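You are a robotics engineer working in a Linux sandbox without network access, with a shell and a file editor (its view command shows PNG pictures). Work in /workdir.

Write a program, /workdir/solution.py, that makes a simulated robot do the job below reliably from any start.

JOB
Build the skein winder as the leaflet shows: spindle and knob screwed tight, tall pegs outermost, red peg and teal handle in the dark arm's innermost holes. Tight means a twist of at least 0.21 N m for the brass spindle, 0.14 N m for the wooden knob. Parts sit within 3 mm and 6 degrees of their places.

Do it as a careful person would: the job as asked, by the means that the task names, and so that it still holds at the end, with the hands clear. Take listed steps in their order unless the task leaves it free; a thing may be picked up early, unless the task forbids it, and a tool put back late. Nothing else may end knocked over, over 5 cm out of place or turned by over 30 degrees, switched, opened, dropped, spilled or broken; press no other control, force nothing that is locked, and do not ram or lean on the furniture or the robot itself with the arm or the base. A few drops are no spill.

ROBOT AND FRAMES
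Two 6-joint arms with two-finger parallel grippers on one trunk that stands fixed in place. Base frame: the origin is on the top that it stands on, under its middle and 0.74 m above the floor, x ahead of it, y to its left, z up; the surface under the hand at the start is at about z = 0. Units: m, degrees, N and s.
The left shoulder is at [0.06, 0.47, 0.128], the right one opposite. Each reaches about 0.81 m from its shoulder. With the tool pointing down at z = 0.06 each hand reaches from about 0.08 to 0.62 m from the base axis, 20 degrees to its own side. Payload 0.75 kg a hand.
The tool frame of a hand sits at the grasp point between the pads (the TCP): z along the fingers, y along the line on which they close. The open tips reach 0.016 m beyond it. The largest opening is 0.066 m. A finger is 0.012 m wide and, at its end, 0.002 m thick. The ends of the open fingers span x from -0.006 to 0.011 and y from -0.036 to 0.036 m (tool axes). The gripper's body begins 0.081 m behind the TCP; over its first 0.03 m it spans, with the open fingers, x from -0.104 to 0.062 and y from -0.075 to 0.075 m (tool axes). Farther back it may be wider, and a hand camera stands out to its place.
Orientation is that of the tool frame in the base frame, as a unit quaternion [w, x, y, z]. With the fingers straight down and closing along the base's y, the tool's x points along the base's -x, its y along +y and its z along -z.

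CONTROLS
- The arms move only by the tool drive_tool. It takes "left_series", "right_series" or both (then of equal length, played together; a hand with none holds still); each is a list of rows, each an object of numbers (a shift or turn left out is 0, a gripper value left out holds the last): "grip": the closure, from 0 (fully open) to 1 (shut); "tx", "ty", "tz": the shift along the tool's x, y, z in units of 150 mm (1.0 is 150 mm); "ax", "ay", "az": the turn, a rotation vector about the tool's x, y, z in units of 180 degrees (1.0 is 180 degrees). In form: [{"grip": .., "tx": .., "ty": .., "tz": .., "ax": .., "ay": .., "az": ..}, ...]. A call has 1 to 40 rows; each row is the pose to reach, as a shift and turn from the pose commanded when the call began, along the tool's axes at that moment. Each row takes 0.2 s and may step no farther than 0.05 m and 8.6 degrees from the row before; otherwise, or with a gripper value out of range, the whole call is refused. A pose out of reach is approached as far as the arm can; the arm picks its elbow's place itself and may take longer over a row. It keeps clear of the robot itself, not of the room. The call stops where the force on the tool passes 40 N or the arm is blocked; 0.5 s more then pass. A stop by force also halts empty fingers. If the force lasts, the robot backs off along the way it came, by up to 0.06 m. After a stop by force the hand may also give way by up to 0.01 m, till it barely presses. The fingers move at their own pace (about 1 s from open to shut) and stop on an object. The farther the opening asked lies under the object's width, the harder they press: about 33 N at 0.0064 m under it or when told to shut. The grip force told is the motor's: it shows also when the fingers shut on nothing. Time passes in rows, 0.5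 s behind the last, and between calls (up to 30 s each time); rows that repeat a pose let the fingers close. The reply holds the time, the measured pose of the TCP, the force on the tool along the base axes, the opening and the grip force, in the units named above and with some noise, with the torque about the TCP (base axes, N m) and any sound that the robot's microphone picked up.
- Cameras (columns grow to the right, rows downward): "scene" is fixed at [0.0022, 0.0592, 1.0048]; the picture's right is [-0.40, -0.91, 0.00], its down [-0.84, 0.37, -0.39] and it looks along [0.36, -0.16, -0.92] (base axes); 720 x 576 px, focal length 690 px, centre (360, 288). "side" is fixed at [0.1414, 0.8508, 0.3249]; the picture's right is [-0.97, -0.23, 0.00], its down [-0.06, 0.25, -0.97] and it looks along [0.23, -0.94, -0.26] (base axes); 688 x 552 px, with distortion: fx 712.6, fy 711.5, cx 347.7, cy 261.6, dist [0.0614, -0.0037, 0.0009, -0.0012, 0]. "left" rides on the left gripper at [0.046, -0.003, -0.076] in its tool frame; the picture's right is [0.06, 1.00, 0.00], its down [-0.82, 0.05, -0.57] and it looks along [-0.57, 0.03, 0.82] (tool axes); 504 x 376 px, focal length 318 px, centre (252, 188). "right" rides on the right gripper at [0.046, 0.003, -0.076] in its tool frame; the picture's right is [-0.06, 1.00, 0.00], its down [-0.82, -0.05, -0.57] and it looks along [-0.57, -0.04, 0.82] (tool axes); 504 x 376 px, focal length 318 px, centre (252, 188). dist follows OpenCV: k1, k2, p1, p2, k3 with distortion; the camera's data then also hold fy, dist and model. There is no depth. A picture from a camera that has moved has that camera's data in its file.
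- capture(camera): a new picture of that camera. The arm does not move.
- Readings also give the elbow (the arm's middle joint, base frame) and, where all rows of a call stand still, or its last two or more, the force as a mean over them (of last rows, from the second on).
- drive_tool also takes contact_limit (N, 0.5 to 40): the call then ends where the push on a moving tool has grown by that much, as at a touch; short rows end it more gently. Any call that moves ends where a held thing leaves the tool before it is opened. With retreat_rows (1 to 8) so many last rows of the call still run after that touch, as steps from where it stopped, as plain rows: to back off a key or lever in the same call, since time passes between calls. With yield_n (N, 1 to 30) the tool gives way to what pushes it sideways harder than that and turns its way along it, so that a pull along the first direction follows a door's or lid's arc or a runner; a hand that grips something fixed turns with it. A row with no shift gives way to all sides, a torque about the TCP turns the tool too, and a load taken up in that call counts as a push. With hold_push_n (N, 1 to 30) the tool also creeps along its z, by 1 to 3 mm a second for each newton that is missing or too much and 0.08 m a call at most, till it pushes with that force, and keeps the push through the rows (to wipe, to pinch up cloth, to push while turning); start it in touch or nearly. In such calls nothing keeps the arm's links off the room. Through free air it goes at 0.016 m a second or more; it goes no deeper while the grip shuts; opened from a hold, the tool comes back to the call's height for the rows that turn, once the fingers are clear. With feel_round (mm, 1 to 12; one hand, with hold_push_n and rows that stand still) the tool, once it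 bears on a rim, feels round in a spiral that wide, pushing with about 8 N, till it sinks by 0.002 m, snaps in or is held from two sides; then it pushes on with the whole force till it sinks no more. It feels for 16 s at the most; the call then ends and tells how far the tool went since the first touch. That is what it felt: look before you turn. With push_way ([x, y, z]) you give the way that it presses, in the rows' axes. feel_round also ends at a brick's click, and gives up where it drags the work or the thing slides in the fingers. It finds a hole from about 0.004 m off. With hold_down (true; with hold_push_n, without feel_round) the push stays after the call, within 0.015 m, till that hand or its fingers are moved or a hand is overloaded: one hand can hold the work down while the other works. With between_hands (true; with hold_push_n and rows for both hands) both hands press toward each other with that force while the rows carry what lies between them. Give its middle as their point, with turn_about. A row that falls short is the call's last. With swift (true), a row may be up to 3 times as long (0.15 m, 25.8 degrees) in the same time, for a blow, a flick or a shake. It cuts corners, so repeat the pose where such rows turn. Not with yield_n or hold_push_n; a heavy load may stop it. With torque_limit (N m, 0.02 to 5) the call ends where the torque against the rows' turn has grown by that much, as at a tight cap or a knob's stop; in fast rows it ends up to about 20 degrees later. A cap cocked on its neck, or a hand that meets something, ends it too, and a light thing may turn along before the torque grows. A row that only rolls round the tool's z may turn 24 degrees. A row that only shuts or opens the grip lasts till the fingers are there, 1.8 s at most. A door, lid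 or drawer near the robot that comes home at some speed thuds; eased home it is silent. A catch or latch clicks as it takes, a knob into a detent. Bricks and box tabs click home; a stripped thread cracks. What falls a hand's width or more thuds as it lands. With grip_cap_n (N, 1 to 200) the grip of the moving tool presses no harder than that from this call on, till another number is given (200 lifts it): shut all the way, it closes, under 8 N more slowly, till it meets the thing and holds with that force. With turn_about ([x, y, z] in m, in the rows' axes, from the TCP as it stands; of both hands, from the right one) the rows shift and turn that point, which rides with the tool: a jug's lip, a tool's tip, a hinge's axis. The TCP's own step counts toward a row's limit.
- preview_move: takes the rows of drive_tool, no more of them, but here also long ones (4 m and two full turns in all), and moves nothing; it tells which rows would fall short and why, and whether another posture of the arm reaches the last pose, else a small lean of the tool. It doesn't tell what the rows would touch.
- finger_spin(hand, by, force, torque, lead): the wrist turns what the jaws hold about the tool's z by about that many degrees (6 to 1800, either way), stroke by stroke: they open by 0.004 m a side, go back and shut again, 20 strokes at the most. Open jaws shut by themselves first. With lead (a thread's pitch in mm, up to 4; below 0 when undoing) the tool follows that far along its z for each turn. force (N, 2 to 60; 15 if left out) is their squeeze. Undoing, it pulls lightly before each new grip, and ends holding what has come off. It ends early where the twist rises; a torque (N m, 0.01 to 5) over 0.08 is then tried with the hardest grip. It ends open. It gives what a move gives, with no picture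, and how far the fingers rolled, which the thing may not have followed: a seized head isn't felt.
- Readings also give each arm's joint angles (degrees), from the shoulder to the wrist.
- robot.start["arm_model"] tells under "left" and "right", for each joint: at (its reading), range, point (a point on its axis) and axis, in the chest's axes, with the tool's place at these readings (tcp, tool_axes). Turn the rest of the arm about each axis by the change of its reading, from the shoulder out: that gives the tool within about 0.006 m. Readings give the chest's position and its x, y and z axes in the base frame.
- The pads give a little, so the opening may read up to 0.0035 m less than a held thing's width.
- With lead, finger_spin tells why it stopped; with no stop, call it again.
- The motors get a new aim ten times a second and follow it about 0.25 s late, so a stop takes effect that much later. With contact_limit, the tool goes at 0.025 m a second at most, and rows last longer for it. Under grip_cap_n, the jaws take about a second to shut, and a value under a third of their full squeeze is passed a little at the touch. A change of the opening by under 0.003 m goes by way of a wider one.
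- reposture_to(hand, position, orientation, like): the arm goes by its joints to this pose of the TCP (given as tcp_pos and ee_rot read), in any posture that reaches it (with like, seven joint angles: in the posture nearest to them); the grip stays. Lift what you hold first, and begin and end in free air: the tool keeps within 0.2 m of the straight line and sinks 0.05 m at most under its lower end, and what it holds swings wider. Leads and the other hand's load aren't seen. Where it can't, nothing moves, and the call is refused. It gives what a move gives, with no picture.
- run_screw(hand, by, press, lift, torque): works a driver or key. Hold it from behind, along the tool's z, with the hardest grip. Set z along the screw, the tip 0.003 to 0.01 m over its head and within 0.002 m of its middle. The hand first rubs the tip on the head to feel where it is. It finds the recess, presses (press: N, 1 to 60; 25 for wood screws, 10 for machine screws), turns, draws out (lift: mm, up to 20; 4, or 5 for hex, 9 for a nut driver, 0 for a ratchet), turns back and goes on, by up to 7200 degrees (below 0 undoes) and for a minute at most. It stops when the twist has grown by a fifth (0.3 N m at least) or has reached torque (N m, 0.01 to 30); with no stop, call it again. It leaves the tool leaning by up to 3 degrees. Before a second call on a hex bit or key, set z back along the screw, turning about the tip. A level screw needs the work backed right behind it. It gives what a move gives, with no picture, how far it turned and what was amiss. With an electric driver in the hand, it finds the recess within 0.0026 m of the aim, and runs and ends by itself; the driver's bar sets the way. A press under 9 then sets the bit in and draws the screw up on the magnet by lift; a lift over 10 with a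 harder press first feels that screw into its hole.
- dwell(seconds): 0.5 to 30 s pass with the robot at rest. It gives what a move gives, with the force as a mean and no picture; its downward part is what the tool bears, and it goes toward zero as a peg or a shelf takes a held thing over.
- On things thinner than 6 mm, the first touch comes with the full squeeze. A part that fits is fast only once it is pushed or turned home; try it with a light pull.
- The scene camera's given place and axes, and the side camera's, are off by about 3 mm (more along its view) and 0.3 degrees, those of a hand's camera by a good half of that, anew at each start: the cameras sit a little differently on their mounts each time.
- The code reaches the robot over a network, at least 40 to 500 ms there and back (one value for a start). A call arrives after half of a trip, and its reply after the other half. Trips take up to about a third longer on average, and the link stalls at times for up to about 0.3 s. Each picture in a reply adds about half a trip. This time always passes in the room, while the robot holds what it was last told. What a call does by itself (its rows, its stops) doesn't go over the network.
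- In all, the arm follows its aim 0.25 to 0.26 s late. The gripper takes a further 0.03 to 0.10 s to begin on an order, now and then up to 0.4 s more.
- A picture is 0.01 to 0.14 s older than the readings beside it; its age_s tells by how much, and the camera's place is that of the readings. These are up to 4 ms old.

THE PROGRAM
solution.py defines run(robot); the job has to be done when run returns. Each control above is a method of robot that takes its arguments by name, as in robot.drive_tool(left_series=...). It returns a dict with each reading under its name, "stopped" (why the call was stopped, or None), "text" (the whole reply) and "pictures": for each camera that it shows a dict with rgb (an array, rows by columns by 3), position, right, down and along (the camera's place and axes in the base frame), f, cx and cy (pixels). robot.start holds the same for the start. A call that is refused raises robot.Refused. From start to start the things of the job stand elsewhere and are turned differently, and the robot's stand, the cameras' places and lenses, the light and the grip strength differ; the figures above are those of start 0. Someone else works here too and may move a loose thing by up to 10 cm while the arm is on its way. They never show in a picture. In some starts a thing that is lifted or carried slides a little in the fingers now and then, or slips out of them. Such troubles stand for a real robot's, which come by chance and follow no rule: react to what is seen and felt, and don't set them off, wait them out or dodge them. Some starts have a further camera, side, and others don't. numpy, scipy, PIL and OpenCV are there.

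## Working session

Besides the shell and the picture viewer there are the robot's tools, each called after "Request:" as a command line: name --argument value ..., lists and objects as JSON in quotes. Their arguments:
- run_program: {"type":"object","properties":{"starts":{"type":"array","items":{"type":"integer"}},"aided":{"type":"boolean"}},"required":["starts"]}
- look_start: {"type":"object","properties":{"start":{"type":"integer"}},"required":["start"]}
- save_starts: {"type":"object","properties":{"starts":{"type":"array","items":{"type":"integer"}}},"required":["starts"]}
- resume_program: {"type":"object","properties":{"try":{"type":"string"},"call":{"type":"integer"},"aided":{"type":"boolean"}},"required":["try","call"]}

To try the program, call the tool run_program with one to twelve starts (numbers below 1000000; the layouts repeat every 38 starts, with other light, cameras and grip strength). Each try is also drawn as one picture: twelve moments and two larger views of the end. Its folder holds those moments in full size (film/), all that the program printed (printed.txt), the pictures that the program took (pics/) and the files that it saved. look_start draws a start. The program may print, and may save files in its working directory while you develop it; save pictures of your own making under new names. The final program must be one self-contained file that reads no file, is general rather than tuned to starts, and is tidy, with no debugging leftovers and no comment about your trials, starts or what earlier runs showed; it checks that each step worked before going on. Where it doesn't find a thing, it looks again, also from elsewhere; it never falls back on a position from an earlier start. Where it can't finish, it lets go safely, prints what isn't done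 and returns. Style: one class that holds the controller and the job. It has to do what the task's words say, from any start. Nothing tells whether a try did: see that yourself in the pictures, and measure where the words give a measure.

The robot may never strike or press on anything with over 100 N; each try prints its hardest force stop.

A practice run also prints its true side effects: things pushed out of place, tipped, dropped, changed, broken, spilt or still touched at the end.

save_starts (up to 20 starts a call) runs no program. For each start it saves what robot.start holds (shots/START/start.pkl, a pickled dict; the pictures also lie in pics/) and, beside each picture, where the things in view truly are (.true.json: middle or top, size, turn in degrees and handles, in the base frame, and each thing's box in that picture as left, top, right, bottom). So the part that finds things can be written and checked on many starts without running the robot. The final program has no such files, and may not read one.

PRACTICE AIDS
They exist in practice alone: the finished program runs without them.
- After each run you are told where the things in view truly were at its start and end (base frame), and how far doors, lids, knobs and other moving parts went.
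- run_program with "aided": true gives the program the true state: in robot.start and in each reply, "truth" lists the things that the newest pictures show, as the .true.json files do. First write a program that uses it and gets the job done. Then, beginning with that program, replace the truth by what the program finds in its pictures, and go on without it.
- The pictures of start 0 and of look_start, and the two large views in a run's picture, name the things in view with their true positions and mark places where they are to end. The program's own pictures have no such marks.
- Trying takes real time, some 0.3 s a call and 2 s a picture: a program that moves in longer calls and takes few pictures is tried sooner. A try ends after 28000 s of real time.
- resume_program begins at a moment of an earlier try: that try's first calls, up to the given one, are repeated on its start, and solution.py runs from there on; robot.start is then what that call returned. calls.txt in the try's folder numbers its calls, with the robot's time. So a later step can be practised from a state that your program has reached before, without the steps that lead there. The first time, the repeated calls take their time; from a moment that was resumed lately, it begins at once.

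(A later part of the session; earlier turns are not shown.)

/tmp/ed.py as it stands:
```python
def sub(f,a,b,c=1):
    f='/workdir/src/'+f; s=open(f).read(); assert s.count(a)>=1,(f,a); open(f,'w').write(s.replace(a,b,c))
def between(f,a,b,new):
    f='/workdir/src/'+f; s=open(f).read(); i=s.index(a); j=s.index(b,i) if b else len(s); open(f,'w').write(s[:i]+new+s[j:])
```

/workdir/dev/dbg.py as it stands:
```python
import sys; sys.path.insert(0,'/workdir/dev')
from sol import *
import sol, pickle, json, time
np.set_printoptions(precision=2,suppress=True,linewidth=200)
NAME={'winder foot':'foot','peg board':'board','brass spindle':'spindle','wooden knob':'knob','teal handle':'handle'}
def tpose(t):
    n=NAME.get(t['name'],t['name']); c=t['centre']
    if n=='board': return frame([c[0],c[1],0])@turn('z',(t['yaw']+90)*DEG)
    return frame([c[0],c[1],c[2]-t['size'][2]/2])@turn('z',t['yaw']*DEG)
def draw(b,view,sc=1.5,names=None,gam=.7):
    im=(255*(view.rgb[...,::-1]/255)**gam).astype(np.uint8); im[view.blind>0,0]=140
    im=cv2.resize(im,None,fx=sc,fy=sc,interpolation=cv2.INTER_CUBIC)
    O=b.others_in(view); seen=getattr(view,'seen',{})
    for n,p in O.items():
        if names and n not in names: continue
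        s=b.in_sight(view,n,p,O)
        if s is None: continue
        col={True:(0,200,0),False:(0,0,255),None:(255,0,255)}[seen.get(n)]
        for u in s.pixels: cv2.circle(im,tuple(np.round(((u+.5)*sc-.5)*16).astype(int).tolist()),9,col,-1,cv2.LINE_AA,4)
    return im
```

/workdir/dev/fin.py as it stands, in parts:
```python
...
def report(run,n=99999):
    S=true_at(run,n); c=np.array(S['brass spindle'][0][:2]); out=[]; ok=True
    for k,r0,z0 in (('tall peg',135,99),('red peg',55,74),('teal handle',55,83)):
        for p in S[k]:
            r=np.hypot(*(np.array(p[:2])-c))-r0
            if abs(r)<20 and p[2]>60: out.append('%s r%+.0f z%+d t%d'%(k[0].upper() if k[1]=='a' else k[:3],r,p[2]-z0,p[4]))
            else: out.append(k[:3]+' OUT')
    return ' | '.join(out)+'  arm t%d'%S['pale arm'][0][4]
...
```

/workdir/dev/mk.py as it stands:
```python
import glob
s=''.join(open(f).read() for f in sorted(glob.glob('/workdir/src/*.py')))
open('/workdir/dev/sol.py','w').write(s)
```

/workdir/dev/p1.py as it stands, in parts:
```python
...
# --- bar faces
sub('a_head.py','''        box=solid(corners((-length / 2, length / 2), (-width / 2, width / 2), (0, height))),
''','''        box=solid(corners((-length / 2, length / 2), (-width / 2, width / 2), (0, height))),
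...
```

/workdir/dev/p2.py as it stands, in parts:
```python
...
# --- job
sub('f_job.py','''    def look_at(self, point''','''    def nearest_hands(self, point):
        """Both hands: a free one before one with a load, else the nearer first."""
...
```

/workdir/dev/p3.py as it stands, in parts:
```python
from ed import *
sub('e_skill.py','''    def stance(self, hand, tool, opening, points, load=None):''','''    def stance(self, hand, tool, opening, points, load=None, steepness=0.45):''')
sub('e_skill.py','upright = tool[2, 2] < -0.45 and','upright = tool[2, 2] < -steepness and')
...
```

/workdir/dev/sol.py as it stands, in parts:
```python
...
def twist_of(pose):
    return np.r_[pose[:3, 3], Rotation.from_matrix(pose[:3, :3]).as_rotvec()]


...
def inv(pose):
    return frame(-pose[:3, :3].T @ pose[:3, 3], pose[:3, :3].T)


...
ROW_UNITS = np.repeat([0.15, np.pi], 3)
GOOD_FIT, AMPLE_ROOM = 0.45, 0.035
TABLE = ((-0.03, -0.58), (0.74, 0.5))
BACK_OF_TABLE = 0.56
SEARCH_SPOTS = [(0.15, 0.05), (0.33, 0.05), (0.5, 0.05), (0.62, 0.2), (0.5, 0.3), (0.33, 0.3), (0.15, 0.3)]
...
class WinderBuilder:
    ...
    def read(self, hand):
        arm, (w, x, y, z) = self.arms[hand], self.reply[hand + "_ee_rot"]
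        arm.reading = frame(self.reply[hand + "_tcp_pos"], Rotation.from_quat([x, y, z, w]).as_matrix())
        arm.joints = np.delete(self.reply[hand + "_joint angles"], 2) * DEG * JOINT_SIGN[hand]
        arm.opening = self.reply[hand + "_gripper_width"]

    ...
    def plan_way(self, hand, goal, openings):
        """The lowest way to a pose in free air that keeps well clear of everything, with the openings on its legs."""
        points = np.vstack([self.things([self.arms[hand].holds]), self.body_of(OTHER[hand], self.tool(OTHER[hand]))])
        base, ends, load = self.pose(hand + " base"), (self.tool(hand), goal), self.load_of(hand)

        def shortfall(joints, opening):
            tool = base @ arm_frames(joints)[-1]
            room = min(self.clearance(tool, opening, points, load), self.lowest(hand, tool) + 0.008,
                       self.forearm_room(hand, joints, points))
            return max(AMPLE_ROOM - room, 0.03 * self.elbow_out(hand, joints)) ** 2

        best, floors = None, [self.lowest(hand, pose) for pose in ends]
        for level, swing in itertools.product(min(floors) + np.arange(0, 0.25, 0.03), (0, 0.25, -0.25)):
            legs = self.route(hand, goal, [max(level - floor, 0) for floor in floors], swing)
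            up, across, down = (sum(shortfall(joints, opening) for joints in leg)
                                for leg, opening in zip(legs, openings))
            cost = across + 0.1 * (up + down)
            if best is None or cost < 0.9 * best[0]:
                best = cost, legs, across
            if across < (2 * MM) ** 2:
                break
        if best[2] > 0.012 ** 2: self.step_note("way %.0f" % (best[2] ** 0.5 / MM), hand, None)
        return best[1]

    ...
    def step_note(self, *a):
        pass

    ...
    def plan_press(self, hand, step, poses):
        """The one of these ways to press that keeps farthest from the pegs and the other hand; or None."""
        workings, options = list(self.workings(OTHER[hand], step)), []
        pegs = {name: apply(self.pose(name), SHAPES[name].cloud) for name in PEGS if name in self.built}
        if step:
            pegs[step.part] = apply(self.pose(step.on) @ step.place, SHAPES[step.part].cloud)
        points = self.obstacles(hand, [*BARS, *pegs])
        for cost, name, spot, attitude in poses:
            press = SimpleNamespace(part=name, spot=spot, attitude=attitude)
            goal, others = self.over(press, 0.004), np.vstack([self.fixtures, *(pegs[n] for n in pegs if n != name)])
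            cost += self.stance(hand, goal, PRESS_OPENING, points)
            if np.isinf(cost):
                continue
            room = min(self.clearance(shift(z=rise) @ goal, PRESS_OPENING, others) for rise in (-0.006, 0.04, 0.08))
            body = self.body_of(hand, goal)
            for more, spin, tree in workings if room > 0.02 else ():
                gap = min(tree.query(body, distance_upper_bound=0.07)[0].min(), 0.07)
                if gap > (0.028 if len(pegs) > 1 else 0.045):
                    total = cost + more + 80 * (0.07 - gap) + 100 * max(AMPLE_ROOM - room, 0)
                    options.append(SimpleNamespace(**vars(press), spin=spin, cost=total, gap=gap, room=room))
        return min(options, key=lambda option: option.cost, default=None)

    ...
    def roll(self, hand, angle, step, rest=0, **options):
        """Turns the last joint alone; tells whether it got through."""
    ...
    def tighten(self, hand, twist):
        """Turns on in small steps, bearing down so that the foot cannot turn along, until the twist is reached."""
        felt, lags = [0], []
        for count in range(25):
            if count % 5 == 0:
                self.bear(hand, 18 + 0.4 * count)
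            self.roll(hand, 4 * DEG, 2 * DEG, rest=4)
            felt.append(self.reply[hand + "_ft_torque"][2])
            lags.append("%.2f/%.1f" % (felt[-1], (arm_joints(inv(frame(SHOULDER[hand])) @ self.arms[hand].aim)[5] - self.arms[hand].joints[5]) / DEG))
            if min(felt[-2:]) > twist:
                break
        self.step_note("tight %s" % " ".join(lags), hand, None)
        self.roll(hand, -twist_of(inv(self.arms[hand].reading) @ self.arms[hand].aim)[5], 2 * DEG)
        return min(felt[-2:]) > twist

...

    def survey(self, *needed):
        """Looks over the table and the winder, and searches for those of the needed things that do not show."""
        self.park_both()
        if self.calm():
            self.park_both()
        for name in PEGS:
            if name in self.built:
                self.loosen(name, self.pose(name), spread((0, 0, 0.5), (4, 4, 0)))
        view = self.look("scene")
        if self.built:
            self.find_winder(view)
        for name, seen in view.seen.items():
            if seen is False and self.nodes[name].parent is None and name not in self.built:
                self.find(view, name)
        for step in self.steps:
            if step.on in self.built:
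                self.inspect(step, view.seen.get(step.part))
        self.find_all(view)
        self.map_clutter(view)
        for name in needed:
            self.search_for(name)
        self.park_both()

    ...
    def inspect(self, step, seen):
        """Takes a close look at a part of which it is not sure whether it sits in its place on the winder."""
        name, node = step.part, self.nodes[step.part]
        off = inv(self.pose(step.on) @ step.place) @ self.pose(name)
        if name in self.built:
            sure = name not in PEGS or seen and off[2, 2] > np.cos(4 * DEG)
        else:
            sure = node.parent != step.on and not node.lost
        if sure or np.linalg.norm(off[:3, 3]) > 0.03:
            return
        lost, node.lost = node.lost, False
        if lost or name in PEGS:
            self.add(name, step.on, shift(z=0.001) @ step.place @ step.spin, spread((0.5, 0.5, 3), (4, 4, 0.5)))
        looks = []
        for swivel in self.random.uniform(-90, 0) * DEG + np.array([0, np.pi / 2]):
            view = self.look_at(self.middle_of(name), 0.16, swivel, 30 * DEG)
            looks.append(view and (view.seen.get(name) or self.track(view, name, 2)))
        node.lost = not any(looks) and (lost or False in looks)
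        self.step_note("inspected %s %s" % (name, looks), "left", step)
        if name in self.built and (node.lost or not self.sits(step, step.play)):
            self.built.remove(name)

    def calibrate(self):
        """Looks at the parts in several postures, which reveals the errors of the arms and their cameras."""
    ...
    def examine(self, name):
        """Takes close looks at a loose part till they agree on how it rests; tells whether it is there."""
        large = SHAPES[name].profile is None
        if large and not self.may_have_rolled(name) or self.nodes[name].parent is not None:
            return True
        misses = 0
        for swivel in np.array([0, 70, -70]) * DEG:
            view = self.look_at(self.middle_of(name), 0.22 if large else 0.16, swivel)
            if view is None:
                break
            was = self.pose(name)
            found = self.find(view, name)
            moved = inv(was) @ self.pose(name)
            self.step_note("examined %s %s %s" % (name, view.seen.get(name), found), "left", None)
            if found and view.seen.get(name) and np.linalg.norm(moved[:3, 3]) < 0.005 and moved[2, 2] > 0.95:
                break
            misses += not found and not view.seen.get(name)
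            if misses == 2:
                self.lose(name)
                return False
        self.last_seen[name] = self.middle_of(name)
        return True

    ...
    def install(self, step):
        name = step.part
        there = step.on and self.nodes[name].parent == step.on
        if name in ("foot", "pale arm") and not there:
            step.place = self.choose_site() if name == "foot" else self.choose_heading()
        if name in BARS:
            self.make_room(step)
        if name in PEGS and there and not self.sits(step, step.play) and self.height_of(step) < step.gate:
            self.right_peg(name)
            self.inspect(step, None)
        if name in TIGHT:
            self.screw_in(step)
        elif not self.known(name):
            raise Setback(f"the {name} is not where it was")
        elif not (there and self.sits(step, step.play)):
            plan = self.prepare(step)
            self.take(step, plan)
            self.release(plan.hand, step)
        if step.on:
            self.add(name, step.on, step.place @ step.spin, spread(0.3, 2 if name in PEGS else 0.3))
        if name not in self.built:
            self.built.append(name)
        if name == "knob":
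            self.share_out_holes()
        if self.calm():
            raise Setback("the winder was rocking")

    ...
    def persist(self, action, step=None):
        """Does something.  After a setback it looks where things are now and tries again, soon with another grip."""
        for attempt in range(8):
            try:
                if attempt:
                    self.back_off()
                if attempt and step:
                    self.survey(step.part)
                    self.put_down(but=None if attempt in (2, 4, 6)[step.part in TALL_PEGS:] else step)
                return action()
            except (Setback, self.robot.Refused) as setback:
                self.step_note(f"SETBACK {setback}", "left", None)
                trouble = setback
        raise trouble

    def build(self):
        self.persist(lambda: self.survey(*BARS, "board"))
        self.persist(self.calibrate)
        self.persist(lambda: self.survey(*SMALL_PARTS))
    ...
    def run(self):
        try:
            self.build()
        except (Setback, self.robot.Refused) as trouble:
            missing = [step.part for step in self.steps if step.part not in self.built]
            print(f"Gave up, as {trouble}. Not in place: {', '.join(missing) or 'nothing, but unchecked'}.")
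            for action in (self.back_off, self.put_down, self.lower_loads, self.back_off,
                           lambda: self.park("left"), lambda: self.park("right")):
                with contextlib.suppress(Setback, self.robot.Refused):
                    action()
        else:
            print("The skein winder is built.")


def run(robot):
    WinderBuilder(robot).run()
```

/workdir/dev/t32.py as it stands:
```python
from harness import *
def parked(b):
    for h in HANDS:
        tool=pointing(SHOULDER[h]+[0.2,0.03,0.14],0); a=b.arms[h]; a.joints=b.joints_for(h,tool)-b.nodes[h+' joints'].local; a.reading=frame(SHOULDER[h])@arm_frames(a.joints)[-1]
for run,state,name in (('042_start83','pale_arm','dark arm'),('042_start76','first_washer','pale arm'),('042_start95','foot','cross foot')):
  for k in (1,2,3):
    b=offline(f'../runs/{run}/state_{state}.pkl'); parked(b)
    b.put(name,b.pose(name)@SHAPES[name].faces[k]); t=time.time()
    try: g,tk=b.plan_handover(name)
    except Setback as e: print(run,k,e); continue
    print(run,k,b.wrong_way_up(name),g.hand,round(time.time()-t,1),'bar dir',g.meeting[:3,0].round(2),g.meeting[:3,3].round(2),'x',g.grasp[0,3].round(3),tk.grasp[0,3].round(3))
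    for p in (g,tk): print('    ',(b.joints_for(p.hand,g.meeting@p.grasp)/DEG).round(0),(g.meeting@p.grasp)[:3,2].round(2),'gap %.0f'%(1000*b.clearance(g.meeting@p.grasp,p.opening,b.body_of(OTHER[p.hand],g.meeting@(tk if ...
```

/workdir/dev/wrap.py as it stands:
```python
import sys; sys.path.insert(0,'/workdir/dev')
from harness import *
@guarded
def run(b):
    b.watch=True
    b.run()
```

```bash
cd /workdir/dev; python3 - <<'E'
from ed import *
sub('f_job.py','0.22 if large else 0.16','0.25 if large else 0.16')
sub('a_head.py','GOOD_FIT, AMPLE_ROOM = 0.45, 0.035\n','GOOD_FIT, AMPLE_ROOM = 0.45, 0.035\nPATIENCE = 4200.0\n')
sub('f_job.py','''                self.step_note(f"SETBACK {setback}", "left", None)
                trouble = setback
        raise trouble
''','''                self.step_note(f"SETBACK {setback}", "left", None)
                self.report(f"setback, as {setback}")
                trouble = setback
                if self.reply["t"] > PATIENCE:
                    break
        raise trouble
''')
sub('f_job.py','''    def survey(self, *needed):''','''    def report(self, news):
        print(f"{self.reply['t']:.0f} s: {news}")

    def survey(self, *needed):''')
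sub('f_job.py','''            self.built.append(name)
''','''            self.built.append(name)
            self.report(f"the {name} is in place")
''')
sub('f_job.py','''            self.built.remove(name)
''','''            self.built.remove(name)
            self.report(f"the {name} has come out")
''')
sub('f_job.py','''            print(f"Gave up, as {trouble}. Not in place: {', '.join(missing) or 'nothing, but unchecked'}.")''','''            self.report(f"gave up, as {trouble}; not in place: {', '.join(missing) or 'nothing, but unchecked'}")''')
sub('f_job.py','''            print("The skein winder is built.")''','''            self.report("the skein winder is built")''')
sub('e_skill.py','''        self.roll(hand, -twist_of(inv(self.arms[hand].reading)''','''        self.report(f"the {self.arms[hand].holds} took a twist of {min(felt[-2:]):.2f} N m")
        self.roll(hand, -twist_of(inv(self.arms[hand].reading)''')
E
cat > tidy.py <<'E'
import re,subprocess
subprocess.run(['python3','/workdir/dev/mk.py'])
s=open('/workdir/dev/sol.py').read()
def rep(a,b):
    global s; assert s.count(a)==1,(a,s.count(a)); s=s.replace(a,b)
s=re.sub(r'    def (noted|step_note|plan_note)\(.*\n        pass\n\n','',s)
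s=re.sub(r'^ *(if best\[2\].*?: )?self\.(noted|step_note|plan_note)\(.*\n','',s,flags=re.M)
s=re.sub(r'^ *lags\.append.*\n','',s,flags=re.M)
rep('felt, lags = [0], []','felt = [0]')
rep(', cost=total, gap=gap, room=room)',', cost=total)')
rep('best = cost, legs, across','best = cost, legs')
open('/workdir/dev/final.py','w').write(s)
compile(s,'final','exec')
for i,l in enumerate(s.split('\n'),1):
    if len(l)>120: print('LONG',i,len(l),l.strip()[:60])
print(len(s.split('\n')),'lines')
E
python3 tidy.py; python3 -m pyflakes final.py 2>&1 | head; grep -n -i -E "note|debug|start [0-9]" final.py; ls ../runs | grep -E "^04[01]" | tr '\n' ' '
```

```text
2199 lines
python3.13: No module named pyflakes
040_start0 040_start10 040_start14 040_start19 040_start2 040_start22 040_start24 040_start27 040_start3 040_start5 040_start7 040_start8 041_start14 041_start27 
```

```bash
cd /workdir; sed -i 's/>2800/>3000/' dev/harness.py; cp dev/wrap.py solution.py; cd dev; python3 mk.py; python3 t32.py 2>&1 | tail -12 | cut -c1-170
```

```text
042_start76 3 True left 1.3 bar dir [-0.87  0.35 -0.35] [0.29 0.01 0.27] x 0.038 -0.04
     [-58.  -0.  94. -29.  49. -16.] [-0.   -0.71 -0.71] gap 35
     [52.  7. 79. 30. 59. 44.] [ 0.    0.71 -0.71] gap 27
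042_start95 1 True left 1.1 bar dir [ 0.87 -0.35  0.35] [0.28 0.01 0.27] x -0.035 0.043
     [-60.   2.  93. -28.  48. -18.] [-0.   -0.71 -0.71] gap 32
     [50.  8. 78. 32. 61. 43.] [-0.    0.71 -0.71] gap 25
042_start95 2 True left 0.5 bar dir [ 0. -0.  1.] [0.2  0.01 0.33] x -0.027 0.043
     [-65.  -7. 103. -41.  34.  49.] [ 0.   -0.87 -0.5 ] gap 35
     [ 63.  -7.  89.  34.  46. -39.] [ 0.    0.87 -0.5 ] gap 39
042_start95 3 True left 1.4 bar dir [-0.87  0.35 -0.35] [0.28 0.01 0.27] x 0.035 -0.043
     [-60.   2.  93. -28.  48. -18.] [ 0.   -0.71 -0.71] gap 32
     [50.  8. 78. 32. 61. 43.] [-0.    0.71 -0.71] gap 25
```

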